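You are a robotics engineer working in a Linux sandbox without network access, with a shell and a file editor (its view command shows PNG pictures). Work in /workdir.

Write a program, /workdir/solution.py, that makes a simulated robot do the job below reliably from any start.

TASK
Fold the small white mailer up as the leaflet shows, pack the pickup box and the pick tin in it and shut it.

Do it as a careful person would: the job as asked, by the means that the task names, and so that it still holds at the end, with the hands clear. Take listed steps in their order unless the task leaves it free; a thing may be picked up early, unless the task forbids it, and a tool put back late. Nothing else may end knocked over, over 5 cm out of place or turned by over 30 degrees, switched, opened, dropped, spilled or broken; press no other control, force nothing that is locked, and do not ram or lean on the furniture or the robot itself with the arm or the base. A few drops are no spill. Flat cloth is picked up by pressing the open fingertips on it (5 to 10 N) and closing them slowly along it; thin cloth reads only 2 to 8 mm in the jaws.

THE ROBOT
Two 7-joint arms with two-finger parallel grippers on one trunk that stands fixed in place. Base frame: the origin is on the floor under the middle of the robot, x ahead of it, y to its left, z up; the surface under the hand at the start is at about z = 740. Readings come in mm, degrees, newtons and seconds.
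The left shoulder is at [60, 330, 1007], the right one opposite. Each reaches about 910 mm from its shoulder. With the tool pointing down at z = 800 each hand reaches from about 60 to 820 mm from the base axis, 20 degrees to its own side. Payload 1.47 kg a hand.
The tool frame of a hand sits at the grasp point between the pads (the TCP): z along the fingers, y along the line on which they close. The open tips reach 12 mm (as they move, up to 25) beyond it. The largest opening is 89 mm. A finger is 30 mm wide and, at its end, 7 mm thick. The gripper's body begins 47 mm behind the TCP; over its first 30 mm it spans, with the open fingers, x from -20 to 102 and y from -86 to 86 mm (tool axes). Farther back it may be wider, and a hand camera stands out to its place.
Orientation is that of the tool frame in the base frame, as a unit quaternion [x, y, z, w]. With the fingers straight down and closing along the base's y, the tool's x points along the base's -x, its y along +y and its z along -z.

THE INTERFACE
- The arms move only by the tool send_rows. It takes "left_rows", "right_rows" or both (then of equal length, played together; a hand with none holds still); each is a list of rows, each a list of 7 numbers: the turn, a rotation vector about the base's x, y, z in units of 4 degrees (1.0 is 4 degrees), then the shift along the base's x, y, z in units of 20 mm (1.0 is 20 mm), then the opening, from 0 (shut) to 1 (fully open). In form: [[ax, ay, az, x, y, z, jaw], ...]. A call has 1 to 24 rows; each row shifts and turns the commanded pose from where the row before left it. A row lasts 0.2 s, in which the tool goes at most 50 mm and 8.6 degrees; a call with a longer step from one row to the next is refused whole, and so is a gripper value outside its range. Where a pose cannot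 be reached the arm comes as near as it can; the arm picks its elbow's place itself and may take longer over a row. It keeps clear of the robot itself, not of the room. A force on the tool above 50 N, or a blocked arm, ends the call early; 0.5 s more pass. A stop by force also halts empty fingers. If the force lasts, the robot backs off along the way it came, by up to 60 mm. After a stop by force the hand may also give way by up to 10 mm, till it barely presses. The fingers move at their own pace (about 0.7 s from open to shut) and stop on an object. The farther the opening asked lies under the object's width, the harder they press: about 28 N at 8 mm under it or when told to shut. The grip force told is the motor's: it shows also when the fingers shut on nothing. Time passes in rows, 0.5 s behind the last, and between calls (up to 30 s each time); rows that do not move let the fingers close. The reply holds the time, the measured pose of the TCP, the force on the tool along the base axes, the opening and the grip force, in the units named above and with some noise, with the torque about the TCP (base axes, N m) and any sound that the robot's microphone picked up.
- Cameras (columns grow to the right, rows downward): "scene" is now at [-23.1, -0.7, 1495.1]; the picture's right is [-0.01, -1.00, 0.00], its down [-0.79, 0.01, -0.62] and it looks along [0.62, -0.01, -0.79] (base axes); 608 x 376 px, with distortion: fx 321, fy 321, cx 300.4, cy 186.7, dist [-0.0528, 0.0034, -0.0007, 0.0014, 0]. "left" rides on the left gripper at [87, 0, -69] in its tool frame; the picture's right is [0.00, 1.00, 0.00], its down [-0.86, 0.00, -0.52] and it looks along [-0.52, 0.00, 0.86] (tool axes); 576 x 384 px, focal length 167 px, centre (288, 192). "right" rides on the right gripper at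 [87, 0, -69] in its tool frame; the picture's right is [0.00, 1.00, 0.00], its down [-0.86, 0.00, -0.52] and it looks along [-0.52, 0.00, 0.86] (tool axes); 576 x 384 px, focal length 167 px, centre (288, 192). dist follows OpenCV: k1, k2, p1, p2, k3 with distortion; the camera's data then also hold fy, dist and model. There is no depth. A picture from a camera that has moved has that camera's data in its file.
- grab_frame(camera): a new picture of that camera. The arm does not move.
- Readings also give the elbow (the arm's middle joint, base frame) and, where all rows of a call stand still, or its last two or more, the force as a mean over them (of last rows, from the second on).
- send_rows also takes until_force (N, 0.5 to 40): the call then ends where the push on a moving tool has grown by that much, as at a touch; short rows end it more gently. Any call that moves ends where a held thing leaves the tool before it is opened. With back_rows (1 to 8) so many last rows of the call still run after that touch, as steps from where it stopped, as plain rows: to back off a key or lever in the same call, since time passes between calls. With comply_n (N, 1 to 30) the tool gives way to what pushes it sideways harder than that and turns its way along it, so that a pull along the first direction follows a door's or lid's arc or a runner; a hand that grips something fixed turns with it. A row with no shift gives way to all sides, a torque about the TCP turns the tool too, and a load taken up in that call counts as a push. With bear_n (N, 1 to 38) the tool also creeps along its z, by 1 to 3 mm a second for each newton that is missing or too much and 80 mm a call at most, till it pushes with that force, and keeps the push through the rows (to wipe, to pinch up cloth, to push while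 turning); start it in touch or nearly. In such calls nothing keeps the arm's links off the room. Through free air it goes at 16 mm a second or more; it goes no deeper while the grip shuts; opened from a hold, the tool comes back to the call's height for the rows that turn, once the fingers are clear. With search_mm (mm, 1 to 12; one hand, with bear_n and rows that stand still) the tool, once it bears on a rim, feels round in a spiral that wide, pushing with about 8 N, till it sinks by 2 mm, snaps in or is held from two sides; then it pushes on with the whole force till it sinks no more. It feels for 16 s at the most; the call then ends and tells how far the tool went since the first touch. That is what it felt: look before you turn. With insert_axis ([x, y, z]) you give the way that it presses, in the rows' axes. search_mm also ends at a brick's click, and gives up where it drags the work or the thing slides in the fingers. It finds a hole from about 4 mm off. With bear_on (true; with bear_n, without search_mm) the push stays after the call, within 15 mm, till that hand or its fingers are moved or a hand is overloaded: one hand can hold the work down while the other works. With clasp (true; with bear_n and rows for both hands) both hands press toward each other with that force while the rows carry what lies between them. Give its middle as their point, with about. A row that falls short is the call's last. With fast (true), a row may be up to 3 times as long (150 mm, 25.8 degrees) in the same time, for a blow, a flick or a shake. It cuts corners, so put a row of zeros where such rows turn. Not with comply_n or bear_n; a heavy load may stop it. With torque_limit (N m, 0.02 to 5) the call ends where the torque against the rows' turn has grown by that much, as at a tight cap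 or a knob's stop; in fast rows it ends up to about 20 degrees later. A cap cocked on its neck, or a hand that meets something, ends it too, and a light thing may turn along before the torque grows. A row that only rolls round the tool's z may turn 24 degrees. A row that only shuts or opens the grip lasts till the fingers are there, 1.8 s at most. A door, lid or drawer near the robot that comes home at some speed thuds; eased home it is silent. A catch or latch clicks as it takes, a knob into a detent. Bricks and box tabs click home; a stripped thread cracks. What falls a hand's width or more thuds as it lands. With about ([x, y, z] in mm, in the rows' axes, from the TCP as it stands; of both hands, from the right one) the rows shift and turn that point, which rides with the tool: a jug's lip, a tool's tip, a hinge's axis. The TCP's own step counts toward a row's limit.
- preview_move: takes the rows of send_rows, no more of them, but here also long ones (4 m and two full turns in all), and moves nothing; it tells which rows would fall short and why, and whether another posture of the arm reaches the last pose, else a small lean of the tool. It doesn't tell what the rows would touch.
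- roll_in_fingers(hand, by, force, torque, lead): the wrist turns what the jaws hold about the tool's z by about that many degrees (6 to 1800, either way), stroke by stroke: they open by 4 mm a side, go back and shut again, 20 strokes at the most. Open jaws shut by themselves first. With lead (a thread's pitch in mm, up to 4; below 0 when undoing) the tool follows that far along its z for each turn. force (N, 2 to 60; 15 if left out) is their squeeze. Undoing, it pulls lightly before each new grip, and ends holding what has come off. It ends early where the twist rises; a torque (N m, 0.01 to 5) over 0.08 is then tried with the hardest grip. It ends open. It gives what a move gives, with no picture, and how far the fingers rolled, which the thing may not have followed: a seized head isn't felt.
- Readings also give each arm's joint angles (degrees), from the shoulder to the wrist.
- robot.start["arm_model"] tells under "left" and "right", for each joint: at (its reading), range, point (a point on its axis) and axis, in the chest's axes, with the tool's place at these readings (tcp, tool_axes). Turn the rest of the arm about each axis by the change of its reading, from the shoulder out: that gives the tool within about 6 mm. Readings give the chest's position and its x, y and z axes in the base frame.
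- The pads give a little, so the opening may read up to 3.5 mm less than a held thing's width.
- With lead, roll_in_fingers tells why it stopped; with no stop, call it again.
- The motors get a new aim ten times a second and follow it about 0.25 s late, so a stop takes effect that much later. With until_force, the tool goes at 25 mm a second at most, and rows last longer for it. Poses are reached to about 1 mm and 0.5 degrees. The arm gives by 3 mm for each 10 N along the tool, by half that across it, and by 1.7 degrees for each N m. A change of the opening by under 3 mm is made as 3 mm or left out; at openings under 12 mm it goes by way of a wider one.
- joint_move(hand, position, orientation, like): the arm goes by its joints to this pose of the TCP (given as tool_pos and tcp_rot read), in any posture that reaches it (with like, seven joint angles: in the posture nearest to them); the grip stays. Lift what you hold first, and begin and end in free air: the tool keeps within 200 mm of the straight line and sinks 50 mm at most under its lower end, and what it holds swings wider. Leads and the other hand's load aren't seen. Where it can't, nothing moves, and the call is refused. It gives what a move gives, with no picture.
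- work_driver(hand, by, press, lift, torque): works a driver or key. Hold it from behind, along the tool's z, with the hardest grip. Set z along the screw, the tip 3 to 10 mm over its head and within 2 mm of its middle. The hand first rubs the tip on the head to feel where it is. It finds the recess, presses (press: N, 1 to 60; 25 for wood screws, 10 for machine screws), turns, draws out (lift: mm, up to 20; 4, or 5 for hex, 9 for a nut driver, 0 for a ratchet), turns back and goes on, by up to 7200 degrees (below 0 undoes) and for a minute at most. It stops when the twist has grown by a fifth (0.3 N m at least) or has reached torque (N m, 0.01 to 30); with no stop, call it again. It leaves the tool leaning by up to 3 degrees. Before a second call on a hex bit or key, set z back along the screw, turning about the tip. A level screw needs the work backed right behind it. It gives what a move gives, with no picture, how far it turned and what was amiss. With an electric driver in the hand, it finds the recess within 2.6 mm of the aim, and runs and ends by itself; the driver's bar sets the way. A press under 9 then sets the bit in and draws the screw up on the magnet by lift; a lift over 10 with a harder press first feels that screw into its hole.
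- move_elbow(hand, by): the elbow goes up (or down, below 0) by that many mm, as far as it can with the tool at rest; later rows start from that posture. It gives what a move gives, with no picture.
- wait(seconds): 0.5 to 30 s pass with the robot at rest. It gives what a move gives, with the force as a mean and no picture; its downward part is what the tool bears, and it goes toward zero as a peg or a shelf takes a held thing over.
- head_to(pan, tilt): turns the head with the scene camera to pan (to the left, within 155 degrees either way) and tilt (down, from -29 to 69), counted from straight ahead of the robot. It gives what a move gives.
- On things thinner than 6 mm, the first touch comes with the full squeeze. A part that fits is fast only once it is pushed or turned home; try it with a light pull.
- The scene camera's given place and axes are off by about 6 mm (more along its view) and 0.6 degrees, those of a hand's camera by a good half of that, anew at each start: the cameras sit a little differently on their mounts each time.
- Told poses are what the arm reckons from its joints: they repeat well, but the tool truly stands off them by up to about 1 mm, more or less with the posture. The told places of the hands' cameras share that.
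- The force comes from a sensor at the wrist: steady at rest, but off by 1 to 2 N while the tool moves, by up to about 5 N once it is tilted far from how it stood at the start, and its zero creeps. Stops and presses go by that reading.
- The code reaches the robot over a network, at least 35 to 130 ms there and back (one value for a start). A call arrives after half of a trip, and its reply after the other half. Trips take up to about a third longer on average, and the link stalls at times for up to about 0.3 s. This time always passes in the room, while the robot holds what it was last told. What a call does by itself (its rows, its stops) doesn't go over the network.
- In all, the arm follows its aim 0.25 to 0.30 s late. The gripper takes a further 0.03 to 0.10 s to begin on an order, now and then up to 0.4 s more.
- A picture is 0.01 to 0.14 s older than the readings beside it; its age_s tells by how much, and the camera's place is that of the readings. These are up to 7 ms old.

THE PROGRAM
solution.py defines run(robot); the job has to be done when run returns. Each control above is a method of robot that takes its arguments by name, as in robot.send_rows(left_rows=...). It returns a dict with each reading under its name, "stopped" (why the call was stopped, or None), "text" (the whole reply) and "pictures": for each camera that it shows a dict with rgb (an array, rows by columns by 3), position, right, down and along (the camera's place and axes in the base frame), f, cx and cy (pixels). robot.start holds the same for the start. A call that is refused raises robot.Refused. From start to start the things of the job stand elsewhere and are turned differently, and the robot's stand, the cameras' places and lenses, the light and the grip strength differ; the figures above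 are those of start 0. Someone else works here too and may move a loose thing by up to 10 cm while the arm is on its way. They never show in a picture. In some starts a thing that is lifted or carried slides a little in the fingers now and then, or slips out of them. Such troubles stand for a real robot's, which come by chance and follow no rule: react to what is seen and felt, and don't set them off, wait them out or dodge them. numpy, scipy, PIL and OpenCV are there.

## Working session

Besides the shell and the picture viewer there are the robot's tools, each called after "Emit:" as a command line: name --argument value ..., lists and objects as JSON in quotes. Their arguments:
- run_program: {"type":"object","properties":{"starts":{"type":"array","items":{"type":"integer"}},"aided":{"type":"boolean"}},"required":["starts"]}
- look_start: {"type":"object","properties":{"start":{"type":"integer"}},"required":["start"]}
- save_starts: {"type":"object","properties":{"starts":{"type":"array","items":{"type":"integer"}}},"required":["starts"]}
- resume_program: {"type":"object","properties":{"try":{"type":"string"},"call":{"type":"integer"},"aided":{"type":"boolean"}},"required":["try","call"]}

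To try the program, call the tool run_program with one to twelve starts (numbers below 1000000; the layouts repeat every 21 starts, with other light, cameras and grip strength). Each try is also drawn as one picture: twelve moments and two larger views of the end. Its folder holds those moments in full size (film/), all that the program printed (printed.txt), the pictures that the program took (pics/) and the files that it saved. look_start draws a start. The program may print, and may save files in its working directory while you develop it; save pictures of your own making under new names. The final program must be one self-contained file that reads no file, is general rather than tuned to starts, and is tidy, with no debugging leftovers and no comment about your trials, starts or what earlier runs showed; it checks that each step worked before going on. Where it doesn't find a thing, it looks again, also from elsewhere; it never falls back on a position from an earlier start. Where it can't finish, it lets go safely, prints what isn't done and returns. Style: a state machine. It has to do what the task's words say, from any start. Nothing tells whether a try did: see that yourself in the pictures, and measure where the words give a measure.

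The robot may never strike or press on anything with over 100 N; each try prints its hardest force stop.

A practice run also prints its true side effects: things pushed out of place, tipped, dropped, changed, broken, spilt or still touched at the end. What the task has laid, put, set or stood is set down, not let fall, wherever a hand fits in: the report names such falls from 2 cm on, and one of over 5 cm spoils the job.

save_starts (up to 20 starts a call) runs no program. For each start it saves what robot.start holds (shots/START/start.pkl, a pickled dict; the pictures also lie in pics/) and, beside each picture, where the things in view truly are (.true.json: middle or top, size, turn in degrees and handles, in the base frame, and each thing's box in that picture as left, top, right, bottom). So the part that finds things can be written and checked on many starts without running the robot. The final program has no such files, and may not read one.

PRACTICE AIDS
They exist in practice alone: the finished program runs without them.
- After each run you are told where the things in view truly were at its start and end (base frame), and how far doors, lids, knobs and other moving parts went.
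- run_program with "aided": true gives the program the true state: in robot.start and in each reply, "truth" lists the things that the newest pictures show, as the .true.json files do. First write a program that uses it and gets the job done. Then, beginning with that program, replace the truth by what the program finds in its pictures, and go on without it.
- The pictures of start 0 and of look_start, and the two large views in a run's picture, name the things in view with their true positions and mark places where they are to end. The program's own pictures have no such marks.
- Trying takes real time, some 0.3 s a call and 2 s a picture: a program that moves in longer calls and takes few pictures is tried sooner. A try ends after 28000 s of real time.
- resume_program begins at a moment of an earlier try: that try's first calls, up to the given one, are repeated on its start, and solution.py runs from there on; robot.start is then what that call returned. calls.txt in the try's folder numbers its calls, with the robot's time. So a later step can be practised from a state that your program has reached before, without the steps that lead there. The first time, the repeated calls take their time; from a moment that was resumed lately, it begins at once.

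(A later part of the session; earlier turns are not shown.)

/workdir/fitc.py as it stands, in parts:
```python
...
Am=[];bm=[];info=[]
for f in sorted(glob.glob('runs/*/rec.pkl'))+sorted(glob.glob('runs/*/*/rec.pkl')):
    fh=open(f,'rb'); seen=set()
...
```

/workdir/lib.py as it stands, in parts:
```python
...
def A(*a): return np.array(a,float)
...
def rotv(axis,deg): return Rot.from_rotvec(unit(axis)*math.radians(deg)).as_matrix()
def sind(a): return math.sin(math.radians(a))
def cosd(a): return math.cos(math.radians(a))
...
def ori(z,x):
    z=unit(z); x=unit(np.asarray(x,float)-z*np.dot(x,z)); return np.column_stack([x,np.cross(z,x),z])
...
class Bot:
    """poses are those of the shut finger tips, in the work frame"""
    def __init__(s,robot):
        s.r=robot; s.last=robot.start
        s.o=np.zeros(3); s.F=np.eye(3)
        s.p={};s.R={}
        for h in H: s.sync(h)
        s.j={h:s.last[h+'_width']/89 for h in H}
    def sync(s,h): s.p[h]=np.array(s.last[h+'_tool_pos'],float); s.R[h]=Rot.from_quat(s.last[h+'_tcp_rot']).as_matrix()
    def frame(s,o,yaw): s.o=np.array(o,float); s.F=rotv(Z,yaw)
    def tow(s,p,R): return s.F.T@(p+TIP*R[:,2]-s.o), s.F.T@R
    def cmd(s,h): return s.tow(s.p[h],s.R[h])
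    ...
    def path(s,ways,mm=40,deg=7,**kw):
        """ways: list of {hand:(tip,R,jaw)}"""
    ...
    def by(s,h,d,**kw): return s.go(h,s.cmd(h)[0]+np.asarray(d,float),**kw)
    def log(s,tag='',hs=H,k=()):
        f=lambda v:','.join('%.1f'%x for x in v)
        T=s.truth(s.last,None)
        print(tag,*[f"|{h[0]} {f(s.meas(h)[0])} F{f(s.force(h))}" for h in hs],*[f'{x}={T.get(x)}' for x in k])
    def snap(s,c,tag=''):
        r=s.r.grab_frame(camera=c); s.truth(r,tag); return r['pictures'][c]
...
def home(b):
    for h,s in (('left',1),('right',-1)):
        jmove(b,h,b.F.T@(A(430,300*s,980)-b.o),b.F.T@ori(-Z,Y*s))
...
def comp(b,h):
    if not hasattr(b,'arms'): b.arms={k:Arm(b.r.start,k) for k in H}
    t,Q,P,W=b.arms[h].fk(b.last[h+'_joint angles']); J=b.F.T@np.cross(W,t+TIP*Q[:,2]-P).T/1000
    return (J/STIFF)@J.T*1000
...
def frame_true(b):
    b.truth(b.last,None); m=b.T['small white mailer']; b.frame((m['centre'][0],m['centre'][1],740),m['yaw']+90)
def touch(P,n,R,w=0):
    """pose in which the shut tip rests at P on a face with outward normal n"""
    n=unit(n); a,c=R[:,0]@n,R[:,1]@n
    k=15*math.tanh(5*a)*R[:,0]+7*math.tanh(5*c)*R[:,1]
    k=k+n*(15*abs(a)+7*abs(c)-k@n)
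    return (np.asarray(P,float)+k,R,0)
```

```bash
cd /workdir && cat >> lib.py <<'E'
def lean(cam,toward=None,deg=0):
    """tool pointing down, camera toward cam, wrist leaning toward a direction"""
    R=ori(-Z,cam)
    return R if not deg else rotv(np.cross(Z,toward),deg)@R
def low(R): return 15*abs(R[2,0])+7*abs(R[2,1])
def hold(b,h,u,v,R,N,z=3,side=(0,0),via=()):
    P=A(u,v,z+low(R))
    b.path([*[{h:w} for w in via],{h:(P+A(0,0,20),R,0)}])
    b.path([{h:(P+A(0,0,2),)},{h:(P-comp(b,h)@A(*side,N),),'mm':8}])
def look(b,tag=''):
    b.snap('scene',tag)
def cage(b,x,y,yaw):
    o0=b.o.copy(); a0=math.degrees(math.atan2(b.F[1,0],b.F[0,0]))
    P={'left':A(-63,148,0),'right':A(71,-140,0)}; R={'left':lean(Y),'right':lean(X)}
    out={'left':A(-10,10,0),'right':A(10,-10,0)}
    b.path([{h:(P[h]+out[h]+A(0,0,60),R[h],0) for h in H},{h:(P[h]+out[h]+A(0,0,6),) for h in H},{h:(P[h]+out[h]+A(0,0,-1.5),) for h in H}|{'mm':8},{h:(P[h]-.1*out[h]+A(0,0,-1.5),) for h in H}|{'mm':8}])
    b.log('caged')
    ws=[]
    for t in np.linspace(0,1,15)[1:]:
        Q=rotv(Z,(yaw-a0)*t); d=b.F.T@(A(x,y,740)-o0)*t
        ws.append({h:(d+Q@(P[h]-.1*out[h]+A(0,0,-1.5)),Q@R[h]) for h in H})
    b.path(ws); b.log('moved',k=('M',))
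    b.frame((x,y,740),yaw)
    b.path([{h:(P[h]+.5*out[h]+A(0,0,0),) for h in H},{h:(P[h]+out[h]+A(0,0,70),) for h in H}])
E
cat > e1.py <<'E'
def run(robot):
    b=Bot(robot); home(b); robot.head_to(pan=0,tilt=54); look(b); frame_true(b)
    cage(b,455,40,-65); look(b); frame_true(b)
    K=('bw','l','tuck'); Rr=['right']
    b.path([{'left':((-25,0,60),lean(-X,-X,30)),'right':((295,0,30),lean(X))}])
    hold(b,'left',-25,0,lean(-X,-X,30),25)
    b.path([{'right':((292,0,5),)},{'right':((292,0,-1.5),),'mm':5},{'right':((286,0,-1.5),),'mm':5}]); b.log('ready',k=('M',))
    C=comp(b,'right')
    def edge(t,F=(6,0,0),lag=1.5):
        r=216-min(t,20)*.2
        return (A(54+15+r*cosd(t),0,r*sind(t)-lag)-C@A(*F),)
    b.path([{'right':edge(0),'mm':4}]); b.log('push',Rr,K)
    t0=0
    for t1 in (3,10,20,32,45):
        b.path([{'right':edge(t)} for t in np.linspace(t0,t1,4)[1:]]); t0=t1; b.log(f'arc{t1}',Rr,K)
    def face(t,r,l):
        d=A(cosd(t),0,sind(t)); n=A(sind(t),0,-cosd(t))
        return touch(A(54,0,1.5)+r*d+1.5*n,n,lean(X,X,l))
    b.by('right',(-30,0,0),mm=12); b.log('slide',Rr,K)
    for t,r,l in ((68,150,15),(82,135,25),(92,90,28),(100,50,28),(125,48,25),(145,48,20)):
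        b.path([{'right':face(t,r,l)}],mm=15); b.log(f'f{t}',H,K+('M',))
    look(b)
E
cat lib.py e1.py > solution.py
```

```text
(no output)
```

Emit:
run_program --starts '[16]' --aided true

```text
start 16: the program ran to its end; ended at 45 s after 26 calls; force stops 0; side effects: pk box is still touched; picture: runs/017_start16/film.png
truly, at the start (base frame, mm): small white mailer middle [471.0, -55.0, 741.0], turned -97.0 degrees; pickup box middle [539.0, 278.0, 749.0], turned -98.0 degrees; small white mailer inside top [475.0, -56.0, 743.0], turned -97.0 degrees; pick tin middle [532.0, -305.0, 748.0], turned 9.0 degrees; small white mailer left inner wall middle [494.0, 127.0, 741.0], turned to 0.0 degrees (shut 90.0, open 0.0); small white mailer left wall top middle [490.0, 95.0, 741.0], turned to 0.0 degrees (shut 90.0, open 0.0); small white mailer left front ear middle [403.0, 63.0, 741.0], turned to -0.0 degrees (shut 90.0, open 0.0); small white mailer left outer wall middle [486.0, 62.0, 741.0], turned to -0.0 degrees (shut 90.0, open 0.0); small white mailer right inner wall middle [449.0, -237.0, 741.0], turned to 0.0 degrees (shut 90.0, open 0.0); small white mailer right wall top middle [453.0, -205.0, 741.0], turned to 0.0 degrees (shut 90.0, open 0.0); small white mailer right outer wall middle [457.0, -172.0, 741.0], turned to -0.0 degrees (shut 90.0, open 0.0); small white mailer right front ear middle [376.0, -153.0, 741.0], turned to -0.0 degrees (shut 90.0, open 0.0); small white mailer left back ear middle [566.0, 43.0, 741.0], turned to 0.0 degrees (shut 90.0, open 0.0); small white mailer right back ear middle [539.0, -173.0, 741.0], turned to 0.0 degrees (shut 90.0, open 0.0); small white mailer front wall middle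 [389.0, -45.0, 741.0], turned to 0.0 degrees (shut 90.0, open 0.0); small white mailer left lid wing middle [648.0, 22.0, 741.0], turned to 0.0 degrees (shut 90.0, open 0.0)
truly, at the end (base frame, mm): small white mailer middle [453.0, 42.0, 741.0], turned -155.0 degrees; pickup box middle [539.0, 278.0, 749.0], turned -98.0 degrees; small white mailer inside top [455.0, 38.0, 743.0], turned -155.0 degrees; pick tin middle [532.0, -305.0, 748.0], turned 9.0 degrees; small white mailer front wall middle [418.0, 117.0, 742.0], turned to 0.1 degrees (shut 90.0, open 0.0); small white mailer back wall middle [489.0, -34.0, 741.0], turned to -0.0 degrees (shut 90.0, open 0.0); small white mailer right front ear middle [320.0, 69.0, 742.0], turned to 0.1 degrees (shut 90.0, open 0.0); small white mailer left front ear middle [516.0, 162.0, 742.0], turned to 0.1 degrees (shut 90.0, open 0.0); small white mailer left back ear middle [587.0, 14.0, 742.0], turned to 0.0 degrees (shut 90.0, open 0.0); small white mailer right outer wall middle [347.0, -9.0, 742.0], turned to 0.1 degrees (shut 90.0, open 0.0); small white mailer right back ear middle [391.0, -79.0, 742.0], turned to 0.3 degrees (shut 90.0, open 0.0); small white mailer left outer wall middle [560.0, 92.0, 742.0], turned to 0.1 degrees (shut 90.0, open 0.0); small white mailer lid middle [524.0, -107.0, 749.0], turned to 8.5 degrees (shut 90.0, open 0.0); small white mailer right wall top middle [317.0, -23.0, 742.0], turned to 0.0 degrees (shut 90.0, open 0.0); small white mailer left wall top middle [590.0, 106.0, 742.0], turned to 0.1 degrees (shut 90.0, open 0.0); small white mailer left lid wing middle [613.0, -65.0, 749.0], turned to 0.0 degrees (shut 90.0, open 0.0)
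truly, parts that move: small white mailer left inner wall turns from 90 (shut) to 0 (open) degrees: 0 at the start, 0 to 0 on the way, -0 at the end; small white mailer left wall top turns from 90 (shut) to 0 (open) degrees: 0 at the start, 0 to 0.1 on the way, 0.1 at the end; small white mailer left front ear turns from 90 (shut) to 0 (open) degrees: -0 at the start, -0 to 0.1 on the way, 0.1 at the end; small white mailer left outer wall turns from 90 (shut) to 0 (open) degrees: -0 at the start, -0 to 0.1 on the way, 0.1 at the end; small white mailer right inner wall turns from 90 (shut) to 0 (open) degrees: 0 at the start, 0 to 0 on the way, 0 at the end; small white mailer right wall top turns from 90 (shut) to 0 (open) degrees: 0 at the start, 0 to 0 on the way, 0 at the end; small white mailer right outer wall turns from 90 (shut) to 0 (open) degrees: -0 at the start, -0 to 0.1 on the way, 0.1 at the end; small white mailer right front ear turns from 90 (shut) to 0 (open) degrees: -0 at the start, -0 to 0.1 on the way, 0.1 at the end
   T  M=471,-55,741/-7/0
caged |l -63.9,148.7,0.1 F-6.0,6.2,8.9 |r 73.0,-142.0,0.6 F4.4,-4.3,3.4
moved |l 65.7,224.3,0.1 F-0.6,3.3,4.0 |r -108.4,-43.1,0.5 F0.6,-7.1,7.9 M=455,40,742/-65/0
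   T  M=455,40,742/-65/0
ready |l -25.6,-1.2,10.2 F2.0,3.1,20.3 |r 287.8,1.3,0.9 F3.0,-0.1,5.7 M=455,40,741/-65/0
push |r 286.0,1.1,0.7 F9.0,-0.6,5.3 bw=-0.0 l=-0.0 tuck=-0.0
arc3 |r 284.3,0.2,9.0 F8.5,0.1,0.2 bw=1.0 l=1.6 tuck=-0.0
arc10 |r 281.0,0.3,35.3 F10.5,-0.4,1.4 bw=3.6 l=7.0 tuck=1.9
arc20 |r 269.5,0.4,71.6 F10.7,0.7,3.4 bw=5.7 l=15.8 tuck=8.5
arc32 |r 245.0,0.6,110.3 F5.2,-1.2,2.7 bw=5.7 l=32.6 tuck=8.5
arc45 |r 211.2,1.5,147.9 F-0.1,0.0,-0.1 bw=-0.0 l=8.5 tuck=0.1
slide |r 181.7,1.0,148.0 F0.0,0.1,0.2 bw=-0.0 l=8.5 tuck=0.1
f68 |l -28.0,-2.0,10.0 F-2.1,1.6,24.5 |r 125.0,0.3,135.8 F-0.2,-0.1,0.2 bw=-0.0 l=8.5 tuck=0.1 M=453,42,741/-65/0
f82 |l -28.0,-2.0,10.0 F-2.4,1.5,24.8 |r 87.0,1.4,128.3 F-0.3,0.0,0.0 bw=-0.0 l=8.5 tuck=None M=453,42,741/-65/0
f92 |l -28.0,-2.0,10.0 F-1.9,1.6,24.5 |r 64.7,0.2,83.7 F-0.4,0.6,0.3 bw=-0.0 l=8.5 tuck=None M=453,42,741/-65/0
f100 |l -28.0,-2.0,10.0 F-2.7,1.3,24.8 |r 58.8,0.8,43.4 F0.2,0.1,0.5 bw=-0.0 l=8.5 tuck=None M=453,42,741/-65/0
f125 |l -28.0,-2.0,10.0 F-2.5,1.1,24.6 |r 40.8,1.1,34.7 F-0.4,0.2,0.2 bw=-0.0 l=8.5 tuck=None M=453,42,741/-65/0
f145 |l -28.0,-2.0,10.0 F-2.2,1.2,24.2 |r 26.4,1.2,25.6 F-0.4,0.4,0.2 bw=-0.0 l=8.5 tuck=None M=453,42,741/-65/0
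   T  M=453,42,741/-65/0 l=8.5
```

```bash
cd /workdir && cat runs/017_start16/calls.txt | cut -c1-120; cat > mk.py <<'E'
import sys,pickle,re,glob,numpy as np
# mk.py exp.py [try call] : builds solution.py; with try+call embeds the commanded poses of that moment
src=open('lib.py').read()+open(sys.argv[1]).read(); init='INIT=None\n'
if len(sys.argv)>2:
    d=glob.glob(f'runs/{sys.argv[2]}*')[0]; n=int(sys.argv[3])
    line=[l for l in open(d+'/calls.txt') if re.match(rf'\s*{n}\b',l)][0]; print(line[:100])
    t=float(re.findall(r'([\d.]+) ?s',line)[0])
    best=None
    with open(d+'/rec.pkl','rb') as f:
        while True:
            try: r=pickle.load(f)
            except EOFError: break
            if r[2]['time_s']<=t+.06: best=r
    print('rec',best[2]['time_s'])
    init='INIT='+repr({h:(best[0][h].tolist(),best[1][h].tolist()) for h in best[0]})+'\n'
open('solution.py','w').write(init+src)
E
python3 - <<'E'
s=open('/workdir/lib.py').read()
s=s.replace("""        s.j={h:s.last[h+'_width']/89 for h in H}
""","""        s.j={h:s.last[h+'_width']/89 for h in H}
        if INIT:
            for h in H: s.p[h],s.R[h]=map(np.array,INIT[h])
""")
open('/workdir/lib.py','w').write(s)
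E
```

```text
1 5.7 s joint_move
2 11.1 s joint_move
3 12.3 s head_to
4 12.4 s grab_frame
5 16.4 s send_rows
6 19.9 s send_rows
7 21.1 s send_rows
8 21.2 s grab_frame
9 24.6 s send_rows
10 25.4 s send_rows
11 26.9 s send_rows
12 28.5 s send_rows
13 29.5 s send_rows
14 30.8 s send_rows
15 32.0 s send_rows
16 33.2 s send_rows
17 34.5 s send_rows
18 35.9 s send_rows
19 37.1 s send_rows
20 38.5 s send_rows
21 39.8 s send_rows
22 41.2 s send_rows
23 42.5 s send_rows
24 43.5 s send_rows
25 44.5 s send_rows
26 44.6 s grab_frame
```

```bash
cd /workdir && cat > e1.py <<'E'
def run(robot):
    b=Bot(robot); look(b); frame_true(b)
    K=('bw','l','tuck'); Rr=['right']
    def edge(t,s,l,r=212):
        R=lean(X,X,l); return (A(54+r*cosd(t),0,r*sind(t))+15*R[:,0]+s*R[:,2],R)
    def face(t,r,l):
        d=A(cosd(t),0,sind(t)); n=A(sind(t),0,-cosd(t))
        return touch(A(54,0,1.5)+r*d+1.5*n,n,lean(X,X,l))
    b.path([{'right':((295,0,100),)},{'right':edge(6,16,10,226)},{'right':edge(6,16,10),'mm':8}]); b.log('in',Rr,K)
    for w in ((15,22,20),(25,25,25),(40,25,25),(55,30,25)):
        b.path([{'right':edge(*w)}],mm=15); b.log(f'e{w[0]}',Rr,K)
    for t,r,l in ((75,170,28),(90,110,28),(100,50,28),(125,48,25),(145,48,20)):
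        b.path([{'right':face(t,r,l)}],mm=15); b.log(f'f{t}',H,K+('M',))
    look(b)
E
python3 mk.py e1.py 017 18
```

```text
18 35.9 s send_rows

rec 35.9
```

Emit:
resume_program --try "017_start16" --call 18 --aided true

```text
start 16: the program ran to its end; ended at 51 s after 12 calls; force stops 0; side effects: pk box is still touched; pk box lid is still touched; pk box flap is still touched; picture: runs/018_start16/film.png
truly, at the start (base frame, mm): small white mailer middle [471.0, -55.0, 741.0], turned -97.0 degrees; pickup box middle [539.0, 278.0, 749.0], turned -98.0 degrees; small white mailer inside top [475.0, -56.0, 743.0], turned -97.0 degrees; pick tin middle [532.0, -305.0, 748.0], turned 9.0 degrees; small white mailer left inner wall middle [494.0, 127.0, 741.0], turned to 0.0 degrees (shut 90.0, open 0.0); small white mailer left wall top middle [490.0, 95.0, 741.0], turned to 0.0 degrees (shut 90.0, open 0.0); small white mailer left front ear middle [403.0, 63.0, 741.0], turned to -0.0 degrees (shut 90.0, open 0.0); small white mailer left outer wall middle [486.0, 62.0, 741.0], turned to -0.0 degrees (shut 90.0, open 0.0); small white mailer right inner wall middle [449.0, -237.0, 741.0], turned to 0.0 degrees (shut 90.0, open 0.0); small white mailer right wall top middle [453.0, -205.0, 741.0], turned to 0.0 degrees (shut 90.0, open 0.0); small white mailer right outer wall middle [457.0, -172.0, 741.0], turned to -0.0 degrees (shut 90.0, open 0.0); small white mailer right front ear middle [376.0, -153.0, 741.0], turned to -0.0 degrees (shut 90.0, open 0.0); small white mailer left back ear middle [566.0, 43.0, 741.0], turned to 0.0 degrees (shut 90.0, open 0.0); small white mailer right back ear middle [539.0, -173.0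, 741.0], turned to 0.0 degrees (shut 90.0, open 0.0); small white mailer front wall middle [389.0, -45.0, 741.0], turned to 0.0 degrees (shut 90.0, open 0.0); small white mailer left lid wing middle [648.0, 22.0, 741.0], turned to 0.0 degrees (shut 90.0, open 0.0)
truly, at the end (base frame, mm): small white mailer middle [453.0, 43.0, 741.0], turned -154.0 degrees; pickup box middle [539.0, 278.0, 749.0], turned -98.0 degrees; small white mailer inside top [455.0, 39.0, 743.0], turned -154.0 degrees; pick tin middle [532.0, -305.0, 748.0], turned 9.0 degrees; small white mailer lid middle [478.0, -8.0, 778.0], turned to 142.6 degrees (shut 90.0, open 0.0); small white mailer tuck flap middle [445.0, 59.0, 799.0], turned to -10.0 degrees (shut 90.0, open 0.0); small white mailer front wall middle [417.0, 118.0, 742.0], turned to 0.1 degrees (shut 90.0, open 0.0); small white mailer back wall middle [489.0, -30.0, 754.0], turned to 24.7 degrees (shut 90.0, open 0.0); small white mailer left lid wing middle [566.0, 34.0, 783.0], turned to -13.8 degrees (shut 90.0, open 0.0); small white mailer right lid wing middle [390.0, -51.0, 783.0], turned to -13.9 degrees (shut 90.0, open 0.0); small white mailer left back ear middle [586.0, 19.0, 753.0], turned to 0.0 degrees (shut 90.0, open 0.0); small white mailer right front ear middle [320.0, 69.0, 742.0], turned to 0.1 degrees (shut 90.0, open 0.0); small white mailer left front ear middle [515.0, 164.0, 742.0], turned to 0.1 degrees (shut 90.0, open 0.0); small white mailer right outer wall middle [347.0, -9.0, 742.0], turned to 0.1 degrees (shut 90.0, open 0.0); small white mailer right back ear middle [390.0, -76.0, 753.0], turned to 0.3 degrees (shut 90.0, open 0.0); small white mailer left outer wall middle [560.0, 94.0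, 742.0], turned to 0.1 degrees (shut 90.0, open 0.0)
truly, parts that move: small white mailer left inner wall turns from 90 (shut) to 0 (open) degrees: 0 at the start, 0 to 0 on the way, -0 at the end; small white mailer left wall top turns from 90 (shut) to 0 (open) degrees: 0 at the start, 0 to 0.1 on the way, 0.1 at the end; small white mailer left front ear turns from 90 (shut) to 0 (open) degrees: -0 at the start, -0 to 0.1 on the way, 0.1 at the end; small white mailer left outer wall turns from 90 (shut) to 0 (open) degrees: -0 at the start, -0 to 0.1 on the way, 0.1 at the end; small white mailer right inner wall turns from 90 (shut) to 0 (open) degrees: 0 at the start, 0 to 0 on the way, 0 at the end; small white mailer right wall top turns from 90 (shut) to 0 (open) degrees: 0 at the start, 0 to 0 on the way, 0 at the end; small white mailer right outer wall turns from 90 (shut) to 0 (open) degrees: -0 at the start, -0 to 0.1 on the way, 0.1 at the end; small white mailer right front ear turns from 90 (shut) to 0 (open) degrees: -0 at the start, -0 to 0.1 on the way, 0.1 at the end
   T  M=453,42,741/-65/0 l=8.5
in |r 281.3,1.7,5.0 F5.5,1.2,1.3 bw=-0.0 l=8.9 tuck=-0.0
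e15 |r 264.4,1.3,29.8 F0.3,0.4,-0.5 bw=2.2 l=19.4 tuck=1.3
e25 |r 248.6,0.2,60.5 F0.5,-0.3,0.0 bw=7.5 l=24.4 tuck=1.6
e40 |r 219.1,0.4,107.7 F1.0,0.9,-0.4 bw=14.4 l=34.0 tuck=3.5
e55 |r 176.1,0.6,140.1 F0.9,0.5,-0.9 bw=21.7 l=44.7 tuck=4.4
f75 |l -25.3,-1.1,10.1 F-2.9,1.2,25.2 |r 112.4,0.7,158.0 F1.0,-0.4,0.4 bw=26.8 l=66.4 tuck=4.1 M=453,42,741/-65/0
f90 |l -25.3,-1.1,10.1 F-3.1,1.1,25.3 |r 68.0,0.7,103.9 F0.7,0.7,1.1 bw=17.0 l=105.3 tuck=1.8 M=453,42,741/-65/0
f100 |l -25.2,-1.2,10.1 F-2.2,1.6,24.3 |r 59.1,2.3,47.3 F0.0,-0.7,7.0 bw=14.3 l=136.9 tuck=1.3 M=453,42,741/-65/0
f125 |l -25.3,-1.1,10.2 F-2.6,1.7,23.2 |r 50.5,2.9,45.8 F12.2,-10.7,22.1 bw=24.3 l=140.1 tuck=-2.1 M=453,42,741/-65/0
f145 |l -26.6,-0.8,10.2 F-5.8,0.6,22.1 |r 45.5,6.8,43.1 F21.9,-11.2,32.1 bw=24.7 l=142.5 tuck=-9.6 M=453,43,741/-64/0
   T  M=453,43,741/-64/0 bw=24.7 l=142.6 llw=-13.6 rlw=-13.8 tuck=-9.8
```

```bash
cd /workdir
cat > e1.py <<'E'
def run(robot):
    b=Bot(robot); look(b); frame_true(b)
    K=('bw','l','tuck'); Rr=['right']
    d=lambda t:A(cosd(t),0,sind(t)); n=lambda t:A(sind(t),0,-cosd(t))
    def edge(t,s,l,r=212):
        R=lean(X,X,l); return (A(54+r*cosd(t),0,r*sind(t))+15*R[:,0]+s*R[:,2],R)
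    def face(t,f,s,l):
        return touch(A(54,0,1.5)+59*d(t)+s*d(f)+1.5*n(f),n(f),lean(X,X,l))
    b.path([{'right':((295,0,100),)},{'right':edge(6,16,10,226)},{'right':edge(6,16,10),'mm':8}]+[{'right':edge(*w),'mm':15} for w in ((15,22,20),(25,25,25),(40,25,25),(52,30,28))]); b.log('in',Rr,K)
    for w in ((20,66,70,30),(22,70,28,30),(45,80,25,30),(70,92,15,30),(95,95,-10,30),(120,120,-10,27),(140,140,-10,25),(155,155,-10,25),(170,170,-10,25)):
        b.path([{'right':face(*w)}],mm=15); b.log(f'f{w[0]}',H,K+('M',))
    look(b)
    b.path([{'right':face(*w)} for w in ((140,140,-10,25),(110,110,-10,27),(80,80,-10,30))]+[{'right':((130,0,50),)}],mm=15)
    look(b)
E
python3 mk.py e1.py 017 18
```

```text
18 35.9 s send_rows

rec 35.9
```

Emit:
resume_program --try "017_start16" --call 18 --aided true

```text
start 16: the program ran to its end; ended at 54 s after 14 calls; force stops 0; side effects: pk box is still touched; picture: runs/019_start16/film.png
truly, at the start (base frame, mm): small white mailer middle [471.0, -55.0, 741.0], turned -97.0 degrees; pickup box middle [539.0, 278.0, 749.0], turned -98.0 degrees; small white mailer inside top [475.0, -56.0, 743.0], turned -97.0 degrees; pick tin middle [532.0, -305.0, 748.0], turned 9.0 degrees; small white mailer left inner wall middle [494.0, 127.0, 741.0], turned to 0.0 degrees (shut 90.0, open 0.0); small white mailer left wall top middle [490.0, 95.0, 741.0], turned to 0.0 degrees (shut 90.0, open 0.0); small white mailer left front ear middle [403.0, 63.0, 741.0], turned to -0.0 degrees (shut 90.0, open 0.0); small white mailer left outer wall middle [486.0, 62.0, 741.0], turned to -0.0 degrees (shut 90.0, open 0.0); small white mailer right inner wall middle [449.0, -237.0, 741.0], turned to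 0.0 degrees (shut 90.0, open 0.0); small white mailer right wall top middle [453.0, -205.0, 741.0], turned to 0.0 degrees (shut 90.0, open 0.0); small white mailer right outer wall middle [457.0, -172.0, 741.0], turned to -0.0 degrees (shut 90.0, open 0.0); small white mailer right front ear middle [376.0, -153.0, 741.0], turned to -0.0 degrees (shut 90.0, open 0.0); small white mailer left back ear middle [566.0, 43.0, 741.0], turned to 0.0 degrees (shut 90.0, open 0.0); small white mailer right back ear middle [539.0, -173.0, 741.0], turned to 0.0 degrees (shut 90.0, open 0.0); small white mailer front wall middle [389.0, -45.0, 741.0], turned to 0.0 degrees (shut 90.0, open 0.0); small white mailer left lid wing middle [648.0, 22.0, 741.0], turned to 0.0 degrees (shut 90.0, open 0.0)
truly, at the end (base frame, mm): small white mailer middle [453.0, 42.0, 741.0], turned -155.0 degrees; small white mailer inside top [455.0, 38.0, 743.0], turned -155.0 degrees; pick tin middle [532.0, -305.0, 748.0], turned 9.0 degrees; small white mailer lid middle [495.0, -47.0, 813.0], turned to 82.9 degrees (shut 90.0, open 0.0); small white mailer front wall middle [417.0, 117.0, 742.0], turned to 0.1 degrees (shut 90.0, open 0.0); small white mailer back wall middle [489.0, -32.0, 752.0], turned to 19.7 degrees (shut 90.0, open 0.0); small white mailer tuck flap middle [496.0, -47.0, 887.0], turned to -39.1 degrees (shut 90.0, open 0.0); small white mailer right lid wing middle [407.0, -90.0, 813.0], turned to -4.3 degrees (shut 90.0, open 0.0); small white mailer left lid wing middle [585.0, -6.0, 813.0], turned to -4.1 degrees (shut 90.0, open 0.0); small white mailer right front ear middle [320.0, 69.0, 742.0], turned to 0.1 degrees (shut 90.0, open 0.0); small white mailer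 left front ear middle [516.0, 163.0, 742.0], turned to 0.1 degrees (shut 90.0, open 0.0); small white mailer right outer wall middle [347.0, -9.0, 742.0], turned to 0.1 degrees (shut 90.0, open 0.0); small white mailer left outer wall middle [560.0, 93.0, 742.0], turned to 0.1 degrees (shut 90.0, open 0.0); small white mailer right back ear middle [390.0, -77.0, 751.0], turned to 0.4 degrees (shut 90.0, open 0.0); small white mailer left back ear middle [586.0, 16.0, 751.0], turned to 0.4 degrees (shut 90.0, open 0.0); small white mailer right wall top middle [317.0, -23.0, 742.0], turned to 0.0 degrees (shut 90.0, open 0.0)
truly, parts that move: small white mailer left inner wall turns from 90 (shut) to 0 (open) degrees: 0 at the start, 0 to 0 on the way, 0 at the end; small white mailer left wall top turns from 90 (shut) to 0 (open) degrees: 0 at the start, 0 to 0.1 on the way, 0.1 at the end; small white mailer left front ear turns from 90 (shut) to 0 (open) degrees: -0 at the start, -0 to 0.1 on the way, 0.1 at the end; small white mailer left outer wall turns from 90 (shut) to 0 (open) degrees: -0 at the start, -0 to 0.1 on the way, 0.1 at the end; small white mailer right inner wall turns from 90 (shut) to 0 (open) degrees: 0 at the start, 0 to 0 on the way, 0 at the end; small white mailer right wall top turns from 90 (shut) to 0 (open) degrees: 0 at the start, 0 to 0 on the way, 0 at the end; small white mailer right outer wall turns from 90 (shut) to 0 (open) degrees: -0 at the start, -0 to 0.1 on the way, 0.1 at the end; small white mailer right front ear turns from 90 (shut) to 0 (open) degrees: -0 at the start, -0 to 0.1 on the way, 0.1 at the end
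   T  M=453,42,741/-65/0 l=8.5
in |r 183.7,0.9,133.7 F1.4,0.1,0.0 bw=20.1 l=42.8 tuck=4.3
f20 |l -25.3,-1.1,10.1 F-2.6,1.3,24.5 |r 151.6,1.1,77.7 F1.3,0.3,0.5 bw=13.4 l=57.3 tuck=1.1 M=453,42,741/-65/0
f22 |l -25.3,-1.1,10.1 F-3.3,1.1,25.4 |r 136.4,1.3,43.5 F5.4,-0.9,3.7 bw=4.5 l=75.4 tuck=-2.6 M=453,42,741/-65/0
f45 |l -25.3,-1.1,10.1 F-2.7,1.3,24.6 |r 116.5,1.6,59.1 F3.7,1.9,0.2 bw=24.3 l=75.1 tuck=-1.4 M=453,42,741/-65/0
f70 |l -25.3,-1.1,10.1 F-3.1,1.0,25.1 |r 89.9,1.1,64.7 F3.5,1.3,0.6 bw=38.5 l=89.6 tuck=-1.4 M=453,42,741/-65/0
f95 |l -25.3,-1.1,10.1 F-2.8,1.2,25.2 |r 67.9,2.8,46.0 F5.4,0.7,5.6 bw=25.3 l=135.0 tuck=-1.1 M=453,42,741/-65/0
f120 |l -25.4,-1.2,10.2 F-4.3,0.2,24.8 |r 54.7,6.0,47.6 F12.8,-0.5,14.5 bw=27.7 l=137.7 tuck=-4.4 M=453,42,741/-65/0
f140 |l -25.5,-1.1,10.2 F-3.7,1.2,22.1 |r 46.4,9.4,46.2 F20.9,-6.6,30.0 bw=29.2 l=140.4 tuck=-15.4 M=453,42,741/-65/0
f155 |l -25.5,-1.2,10.1 F-2.6,1.4,23.7 |r 12.8,9.7,39.5 F4.2,1.8,23.0 bw=55.1 l=141.2 tuck=-77.1 M=453,42,741/-65/0
f170 |l -25.5,-1.1,10.0 F-2.5,1.6,24.3 |r -3.5,9.0,33.7 F4.3,0.5,24.7 bw=54.9 l=141.9 tuck=-77.7 M=453,42,741/-65/0
   T  M=453,42,741/-65/0 bw=54.9 l=141.9 llw=-14.2 rlw=-14.4 tuck=-77.8
   T  M=453,42,741/-65/0 bw=19.7 l=82.9 llw=-4.1 rlw=-4.3 tuck=-39.1
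```

```bash
cd /workdir && cat > e1.py <<'E'
def run(robot):
    b=Bot(robot); look(b); frame_true(b)
    K=('bw','l','tuck'); Rr=['right']
    d=lambda t:A(cosd(t),0,sind(t)); n=lambda t:A(sind(t),0,-cosd(t))
    def edge(t,s,l,r=212):
        R=lean(X,X,l); return (A(54+r*cosd(t),0,r*sind(t))+15*R[:,0]+s*R[:,2],R)
    def lead(u,z,l):
        R=lean(X,X,l); return (A(u,0,z)+15*R[:,0],R)
    def face(t,r,l):
        return touch(A(54,0,1.5)+r*d(t)+1.5*n(t),n(t),lean(X,X,l))
    b.path([{'right':((295,0,100),)},{'right':edge(6,16,10,226)},{'right':edge(6,16,10),'mm':8}]+[{'right':edge(*w),'mm':15} for w in ((15,22,20),(25,25,25),(40,25,25),(52,30,27))]); b.log('in',Rr,K)
    for i,w in enumerate([lead(150,60,27),lead(128,14,27),lead(111,14,27),edge(25,5,27,56),edge(40,8,27,56),edge(60,10,27,56)]+[face(*w) for w in ((80,48,27),(100,48,27),(120,48,27),(140,48,25),(155,48,25),(170,48,25),(180,48,25))]):
        b.path([{'right':w}],mm=15); b.log(f'f{i}',H if i>6 else Rr,K)
    look(b)
    b.path([{'right':face(*w)} for w in ((140,50,25),(110,50,27),(80,50,27))]+[{'right':((130,0,50),)}],mm=15)
    look(b)
E
python3 mk.py e1.py 017 18
```

```text
18 35.9 s send_rows

rec 35.9
```

Emit:
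resume_program --try "017_start16" --call 18 --aided true

```text
start 16: the program ran to its end; ended at 44 s after 4 calls; force stops 1, the hardest at 58 N; side effects: pk box is still touched; pk box flap is still touched; picture: runs/020_start16/film.png
truly, at the start (base frame, mm): small white mailer middle [471.0, -55.0, 741.0], turned -97.0 degrees; pickup box middle [539.0, 278.0, 749.0], turned -98.0 degrees; small white mailer inside top [475.0, -56.0, 743.0], turned -97.0 degrees; pick tin middle [532.0, -305.0, 748.0], turned 9.0 degrees; small white mailer left inner wall middle [494.0, 127.0, 741.0], turned to 0.0 degrees (shut 90.0, open 0.0); small white mailer left wall top middle [490.0, 95.0, 741.0], turned to 0.0 degrees (shut 90.0, open 0.0); small white mailer left front ear middle [403.0, 63.0, 741.0], turned to -0.0 degrees (shut 90.0, open 0.0); small white mailer left outer wall middle [486.0, 62.0, 741.0], turned to -0.0 degrees (shut 90.0, open 0.0); small white mailer right inner wall middle [449.0, -237.0, 741.0], turned to 0.0 degrees (shut 90.0, open 0.0); small white mailer right wall top middle [453.0, -205.0, 741.0], turned to 0.0 degrees (shut 90.0, open 0.0); small white mailer right outer wall middle [457.0, -172.0, 741.0], turned to -0.0 degrees (shut 90.0, open 0.0); small white mailer right front ear middle [376.0, -153.0, 741.0], turned to -0.0 degrees (shut 90.0, open 0.0); small white mailer left back ear middle [566.0, 43.0, 741.0], turned to 0.0 degrees (shut 90.0, open 0.0); small white mailer right back ear middle [539.0, -173.0, 741.0], turned to 0.0 degrees (shut 90.0, open 0.0); small white mailer front wall middle [389.0, -45.0, 741.0], turned to 0.0 degrees (shut 90.0, open 0.0); small white mailer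 left lid wing middle [648.0, 22.0, 741.0], turned to 0.0 degrees (shut 90.0, open 0.0)
truly, at the end (base frame, mm): small white mailer middle [443.0, 71.0, 741.0], turned -154.0 degrees; small white mailer inside top [444.0, 68.0, 743.0], turned -154.0 degrees; pick tin middle [532.0, -305.0, 748.0], turned 9.0 degrees; small white mailer tuck flap middle [532.0, -115.0, 839.0], turned to 6.5 degrees (shut 90.0, open 0.0); small white mailer front wall middle [407.0, 146.0, 742.0], turned to 0.9 degrees (shut 90.0, open 0.0); small white mailer lid middle [508.0, -65.0, 784.0], turned to 36.0 degrees (shut 90.0, open 0.0); small white mailer back wall middle [479.0, -4.0, 745.0], turned to 6.6 degrees (shut 90.0, open 0.0); small white mailer right outer wall middle [336.0, 20.0, 742.0], turned to 0.3 degrees (shut 90.0, open 0.0); small white mailer left lid wing middle [597.0, -22.0, 784.0], turned to 0.0 degrees (shut 90.0, open 0.0); small white mailer right lid wing middle [420.0, -108.0, 784.0], turned to 0.0 degrees (shut 90.0, open 0.0); small white mailer left outer wall middle [549.0, 122.0, 742.0], turned to 0.3 degrees (shut 90.0, open 0.0); small white mailer right front ear middle [309.0, 98.0, 742.0], turned to 0.2 degrees (shut 90.0, open 0.0); small white mailer left front ear middle [505.0, 192.0, 742.0], turned to 0.3 degrees (shut 90.0, open 0.0); small white mailer right back ear middle [380.0, -50.0, 745.0], turned to 1.4 degrees (shut 90.0, open 0.0); small white mailer right wall top middle [307.0, 6.0, 742.0], turned to -0.0 degrees (shut 90.0, open 0.0); small white mailer left back ear middle [576.0, 45.0, 745.0], turned to 1.4 degrees (shut 90.0, open 0.0)
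truly, parts that move: small white mailer left inner wall turns from 90 (shut) to 0 (open) degrees: 0 at the start, 0 to 0 on the way, 0 at the end; small white mailer left wall top turns from 90 (shut) to 0 (open) degrees: 0 at the start, 0 to 0.1 on the way, 0.1 at the end; small white mailer left front ear turns from 90 (shut) to 0 (open) degrees: -0 at the start, -0 to 0.3 on the way, 0.3 at the end; small white mailer left outer wall turns from 90 (shut) to 0 (open) degrees: -0 at the start, -0 to 0.3 on the way, 0.3 at the end; small white mailer right inner wall turns from 90 (shut) to 0 (open) degrees: 0 at the start, 0 to 0 on the way, 0 at the end; small white mailer right wall top turns from 90 (shut) to 0 (open) degrees: 0 at the start, 0 to 0 on the way, -0 at the end; small white mailer right outer wall turns from 90 (shut) to 0 (open) degrees: -0 at the start, -0 to 0.3 on the way, 0.3 at the end; small white mailer right front ear turns from 90 (shut) to 0 (open) degrees: -0 at the start, -0 to 0.2 on the way, 0.2 at the end
   T  M=453,42,741/-65/0 l=8.5
in |r 184.4,1.0,133.4 F0.7,-0.8,-0.5 bw=18.8 l=44.2 tuck=4.3
f0 |r 175.7,2.5,66.3 F15.9,-9.3,23.9 bw=-0.1 l=58.2 tuck=4.5
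   >> stopped in row 3 (right hand): the force on the tool passed its limit at 58 N (the readings are from after the stop); the commanded pose is now the measured one
FORCE |l -29.5,-3.1,9.9 F-2.6,-0.1,9.3 |r 176.6,5.9,58.0 F0.7,-1.0,3.1
```

```bash
cd /workdir && python3 - <<'E'
s=open('e1.py').read()
s=s.replace("[lead(150,60,27),lead(128,14,27),lead(111,14,27),","[lead(124,135,27),lead(120,100,27),lead(119,60,27),lead(122,35,27),lead(120,14,27),lead(111,14,27),")
s=s.replace("i>6","i>9")
open('e1.py','w').write(s)
E
python3 mk.py e1.py 017 18
```

```text
18 35.9 s send_rows

rec 35.9
```

Emit:
resume_program --try "017_start16" --call 18 --aided true

```text
start 16: the program ran to its end; ended at 60 s after 21 calls; force stops 0; side effects: pk box is still touched; picture: runs/021_start16/film.png
truly, at the start (base frame, mm): small white mailer middle [471.0, -55.0, 741.0], turned -97.0 degrees; pickup box middle [539.0, 278.0, 749.0], turned -98.0 degrees; small white mailer inside top [475.0, -56.0, 743.0], turned -97.0 degrees; pick tin middle [532.0, -305.0, 748.0], turned 9.0 degrees; small white mailer left inner wall middle [494.0, 127.0, 741.0], turned to 0.0 degrees (shut 90.0, open 0.0); small white mailer left wall top middle [490.0, 95.0, 741.0], turned to 0.0 degrees (shut 90.0, open 0.0); small white mailer left front ear middle [403.0, 63.0, 741.0], turned to -0.0 degrees (shut 90.0, open 0.0); small white mailer left outer wall middle [486.0, 62.0, 741.0], turned to -0.0 degrees (shut 90.0, open 0.0); small white mailer right inner wall middle [449.0, -237.0, 741.0], turned to 0.0 degrees (shut 90.0, open 0.0); small white mailer right wall top middle [453.0, -205.0, 741.0], turned to 0.0 degrees (shut 90.0, open 0.0); small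 white mailer right outer wall middle [457.0, -172.0, 741.0], turned to -0.0 degrees (shut 90.0, open 0.0); small white mailer right front ear middle [376.0, -153.0, 741.0], turned to -0.0 degrees (shut 90.0, open 0.0); small white mailer left back ear middle [566.0, 43.0, 741.0], turned to 0.0 degrees (shut 90.0, open 0.0); small white mailer right back ear middle [539.0, -173.0, 741.0], turned to 0.0 degrees (shut 90.0, open 0.0); small white mailer front wall middle [389.0, -45.0, 741.0], turned to 0.0 degrees (shut 90.0, open 0.0); small white mailer left lid wing middle [648.0, 22.0, 741.0], turned to 0.0 degrees (shut 90.0, open 0.0)
truly, at the end (base frame, mm): small white mailer middle [453.0, 45.0, 741.0], turned -153.0 degrees; small white mailer inside top [455.0, 42.0, 743.0], turned -153.0 degrees; pick tin middle [532.0, -305.0, 748.0], turned 9.0 degrees; small white mailer front wall middle [415.0, 119.0, 742.0], turned to 0.4 degrees (shut 90.0, open 0.0); small white mailer lid middle [489.0, -25.0, 850.0], turned to -6.8 degrees (shut 90.0, open 0.0); small white mailer back wall middle [480.0, -7.0, 771.0], turned to 80.4 degrees (shut 90.0, open 0.0); small white mailer right lid wing middle [401.0, -70.0, 850.0], turned to 0.0 degrees (shut 90.0, open 0.0); small white mailer right front ear middle [319.0, 69.0, 742.0], turned to 0.2 degrees (shut 90.0, open 0.0); small white mailer tuck flap middle [499.0, -45.0, 925.0], turned to -0.1 degrees (shut 90.0, open 0.0); small white mailer left front ear middle [513.0, 168.0, 742.0], turned to 0.1 degrees (shut 90.0, open 0.0); small white mailer right outer wall middle [348.0, -8.0, 742.0], turned to 0.1 degrees (shut 90.0, open 0.0); small white mailer left lid wing middle [577.0, 20.0, 850.0],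 turned to 0.0 degrees (shut 90.0, open 0.0); small white mailer left outer wall middle [558.0, 99.0, 742.0], turned to 0.0 degrees (shut 90.0, open 0.0); small white mailer right back ear middle [391.0, -66.0, 767.0], turned to -31.5 degrees (shut 90.0, open 0.0); small white mailer left back ear middle [579.0, 30.0, 767.0], turned to -31.5 degrees (shut 90.0, open 0.0); small white mailer right wall top middle [319.0, -23.0, 742.0], turned to 0.0 degrees (shut 90.0, open 0.0)
truly, parts that move: small white mailer left inner wall turns from 90 (shut) to 0 (open) degrees: 0 at the start, 0 to 0 on the way, 0 at the end; small white mailer left wall top turns from 90 (shut) to 0 (open) degrees: 0 at the start, 0 to 0.1 on the way, 0 at the end; small white mailer left front ear turns from 90 (shut) to 0 (open) degrees: -0 at the start, -0 to 0.1 on the way, 0.1 at the end; small white mailer left outer wall turns from 90 (shut) to 0 (open) degrees: -0 at the start, -0 to 0.1 on the way, 0 at the end; small white mailer right inner wall turns from 90 (shut) to 0 (open) degrees: 0 at the start, 0 to 0 on the way, 0 at the end; small white mailer right wall top turns from 90 (shut) to 0 (open) degrees: 0 at the start, 0 to 0 on the way, 0 at the end; small white mailer right outer wall turns from 90 (shut) to 0 (open) degrees: -0 at the start, -0 to 0.9 on the way, 0.1 at the end; small white mailer right front ear turns from 90 (shut) to 0 (open) degrees: -0 at the start, -0 to 0.2 on the way, 0.2 at the end
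   T  M=453,42,741/-65/0 l=8.5
in |r 184.4,1.0,133.4 F0.7,-0.8,-0.5 bw=18.8 l=44.2 tuck=4.3
f0 |r 137.3,0.7,128.6 F1.5,0.8,0.7 bw=16.7 l=67.7 tuck=2.9
f1 |r 133.7,1.3,98.9 F1.7,-3.4,10.9 bw=-0.0 l=87.1 tuck=1.5
f2 |r 133.0,0.4,52.8 F2.4,-0.1,1.2 bw=9.1 l=75.0 tuck=1.1
f3 |r 134.7,0.5,28.0 F0.4,0.2,0.5 bw=9.2 l=72.0 tuck=1.3
f4 |r 133.8,0.9,7.6 F0.8,-1.1,1.5 bw=9.2 l=71.2 tuck=1.3
f5 |r 128.4,0.7,7.9 F5.0,0.2,0.7 bw=9.6 l=73.8 tuck=1.3
f6 |r 126.5,1.6,12.9 F12.5,-1.2,1.4 bw=14.3 l=69.8 tuck=1.3
f7 |r 120.9,2.9,24.2 F17.3,-1.7,4.7 bw=26.2 l=58.3 tuck=1.3
f8 |r 103.0,4.8,40.0 F14.5,-3.2,12.1 bw=50.9 l=44.1 tuck=1.3
f9 |r 83.8,4.3,50.4 F8.2,-3.3,14.7 bw=72.2 l=43.0 tuck=1.3
f10 |l -27.9,-0.9,9.9 F-7.1,1.2,27.0 |r 60.0,3.7,53.3 F1.8,-3.6,18.4 bw=96.0 l=37.1 tuck=1.0
f11 |l -27.9,-0.9,9.9 F-7.7,0.5,27.4 |r 48.1,1.6,37.8 F5.6,-0.3,2.2 bw=113.8 l=12.7 tuck=0.1
f12 |l -27.9,-1.0,9.9 F-7.8,0.6,27.9 |r 34.2,1.4,29.6 F6.7,-1.8,2.8 bw=134.5 l=-18.4 tuck=-0.1
f13 |l -27.9,-0.9,9.9 F-7.7,0.8,27.4 |r 24.4,4.6,28.5 F16.3,-0.8,8.3 bw=143.3 l=-32.0 tuck=-0.1
f14 |l -28.2,-0.9,9.8 F-8.4,0.7,27.6 |r 13.9,7.5,24.6 F22.7,-2.5,12.3 bw=151.7 l=-44.1 tuck=-0.1
f15 |l -28.2,-0.9,9.9 F-8.5,0.8,27.1 |r 11.4,7.3,19.7 F22.3,-4.1,17.4 bw=157.9 l=-52.6 tuck=-0.1
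   T  M=453,45,741/-63/0 bw=158.0 l=-52.8 lbe=-67.6 rbe=-67.6
   T  M=453,45,741/-63/0 bw=80.4 l=-6.8 lbe=-31.5 rbe=-31.5
```

```bash
cd /workdir
cat >> lib.py <<'E'
def slope(t,s=1): return A(s*cosd(t),0,sind(t))
def outward(t,s=1): return A(s*sind(t),0,-cosd(t))
def lead(P,s,l,below=0):
    """the finger's front edge at P (or its front face, so far above the edge); s: side of the base it stands on"""
    R=lean(s*X,s*X,l); return (np.asarray(P,float)+15*R[:,0]+below*R[:,2],R,0)
def prise(b,h,s,hinge,r,v,N,top,K=()):
    """friction lift of a flat flap by its edge"""
    R=lean(s*X); E=A(s*(hinge+r+15),v,-1.5)
    b.path([{h:(E+A(s*9,0,30),R,0)},{h:(E+A(s*9,0,6),)},{h:(E+A(s*9,0,0),),'mm':5},{h:(E+A(s*1,0,0),),'mm':5}])
    d=-comp(b,h)@A(s*N,0,0)
    b.path([{h:(E+d,),'mm':4}]); b.log('push',[h],K)
    b.path([{h:(A(s*(hinge+15),v,-1.5)+r*slope(t,s)+d,),'mm':10} for t in np.linspace(0,top,9)[1:]]); b.log('top',[h],K)
    b.path([{h:(E+A(s*15,0,r*sind(top)*.6),),'mm':25}]); b.log('off',[h],K)
def back_wall(b):
    K=('bw','l','tuck'); h='right'
    b.path([{'left':((-25,0,60),lean(-X,-X,25)),h:((295,0,40),lean(X))}])
    hold(b,'left',-25,0,lean(-X,-X,25),25)
    prise(b,h,1,54,214,0,7,31,K)
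    O=A(54,0,0); L=A(110,0,15)
    b.path([{h:lead(O+226*slope(6),1,10,16)},{h:lead(O+212*slope(6),1,10,16),'mm':8}]+[{h:lead(O+212*slope(t),1,l,s),'mm':18} for t,s,l in ((15,22,20),(25,25,25),(40,25,25),(52,30,27))]+[{h:lead(L+130*slope(t),1,27),'mm':25} for t in (80,100)]); b.log('lid',[h],K)
    b.path([{h:lead(L+135*slope(75),1,27)},{h:lead((215,0,120),1,27)},{h:lead((230,0,70),1,27)},{h:lead((200,0,15),1,27)}]); b.log('down',[h],K)
    b.path([{h:lead((120,0,15),1,27),'mm':20}]); b.log('in',[h],K)
    O=A(54,0,1.5)
    for ws in (((13,55,27),(25,55,27)),((40,56,27),(60,57,27)),((80,58,27),(100,58,27)),((120,57,25),(140,56,18)),((155,55,12),),((170,54,6),),((182,54,3),)):
        b.path([{h:lead(O+r*slope(t)+1.5*outward(t),1,l),'mm':12} for t,r,l in ws]); b.log(f'f{ws[-1][0]}',H if ws[0][0]>100 else [h],K)
    b.path([{h:lead(O+52*slope(t)+4*outward(t),1,l),'mm':20} for t,l in ((150,15),(120,25),(90,27))]+[{h:lead((95,0,45),1,27)}]); b.log('rest',[h],K+('M',))
E
cat > e1.py <<'E'
def run(robot):
    b=Bot(robot); home(b); robot.head_to(pan=0,tilt=54); look(b); frame_true(b)
    cage(b,455,30,-65); look(b); frame_true(b)
    back_wall(b)
    b.path([{'left':((-35,0,30),)},{'left':((-135,-45,50),lean(-X)),'right':((150,0,120),)},{'right':((150,0,270),lean(Y))}])
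    look(b)
E
python3 mk.py e1.py
```

```text
(no output)
```

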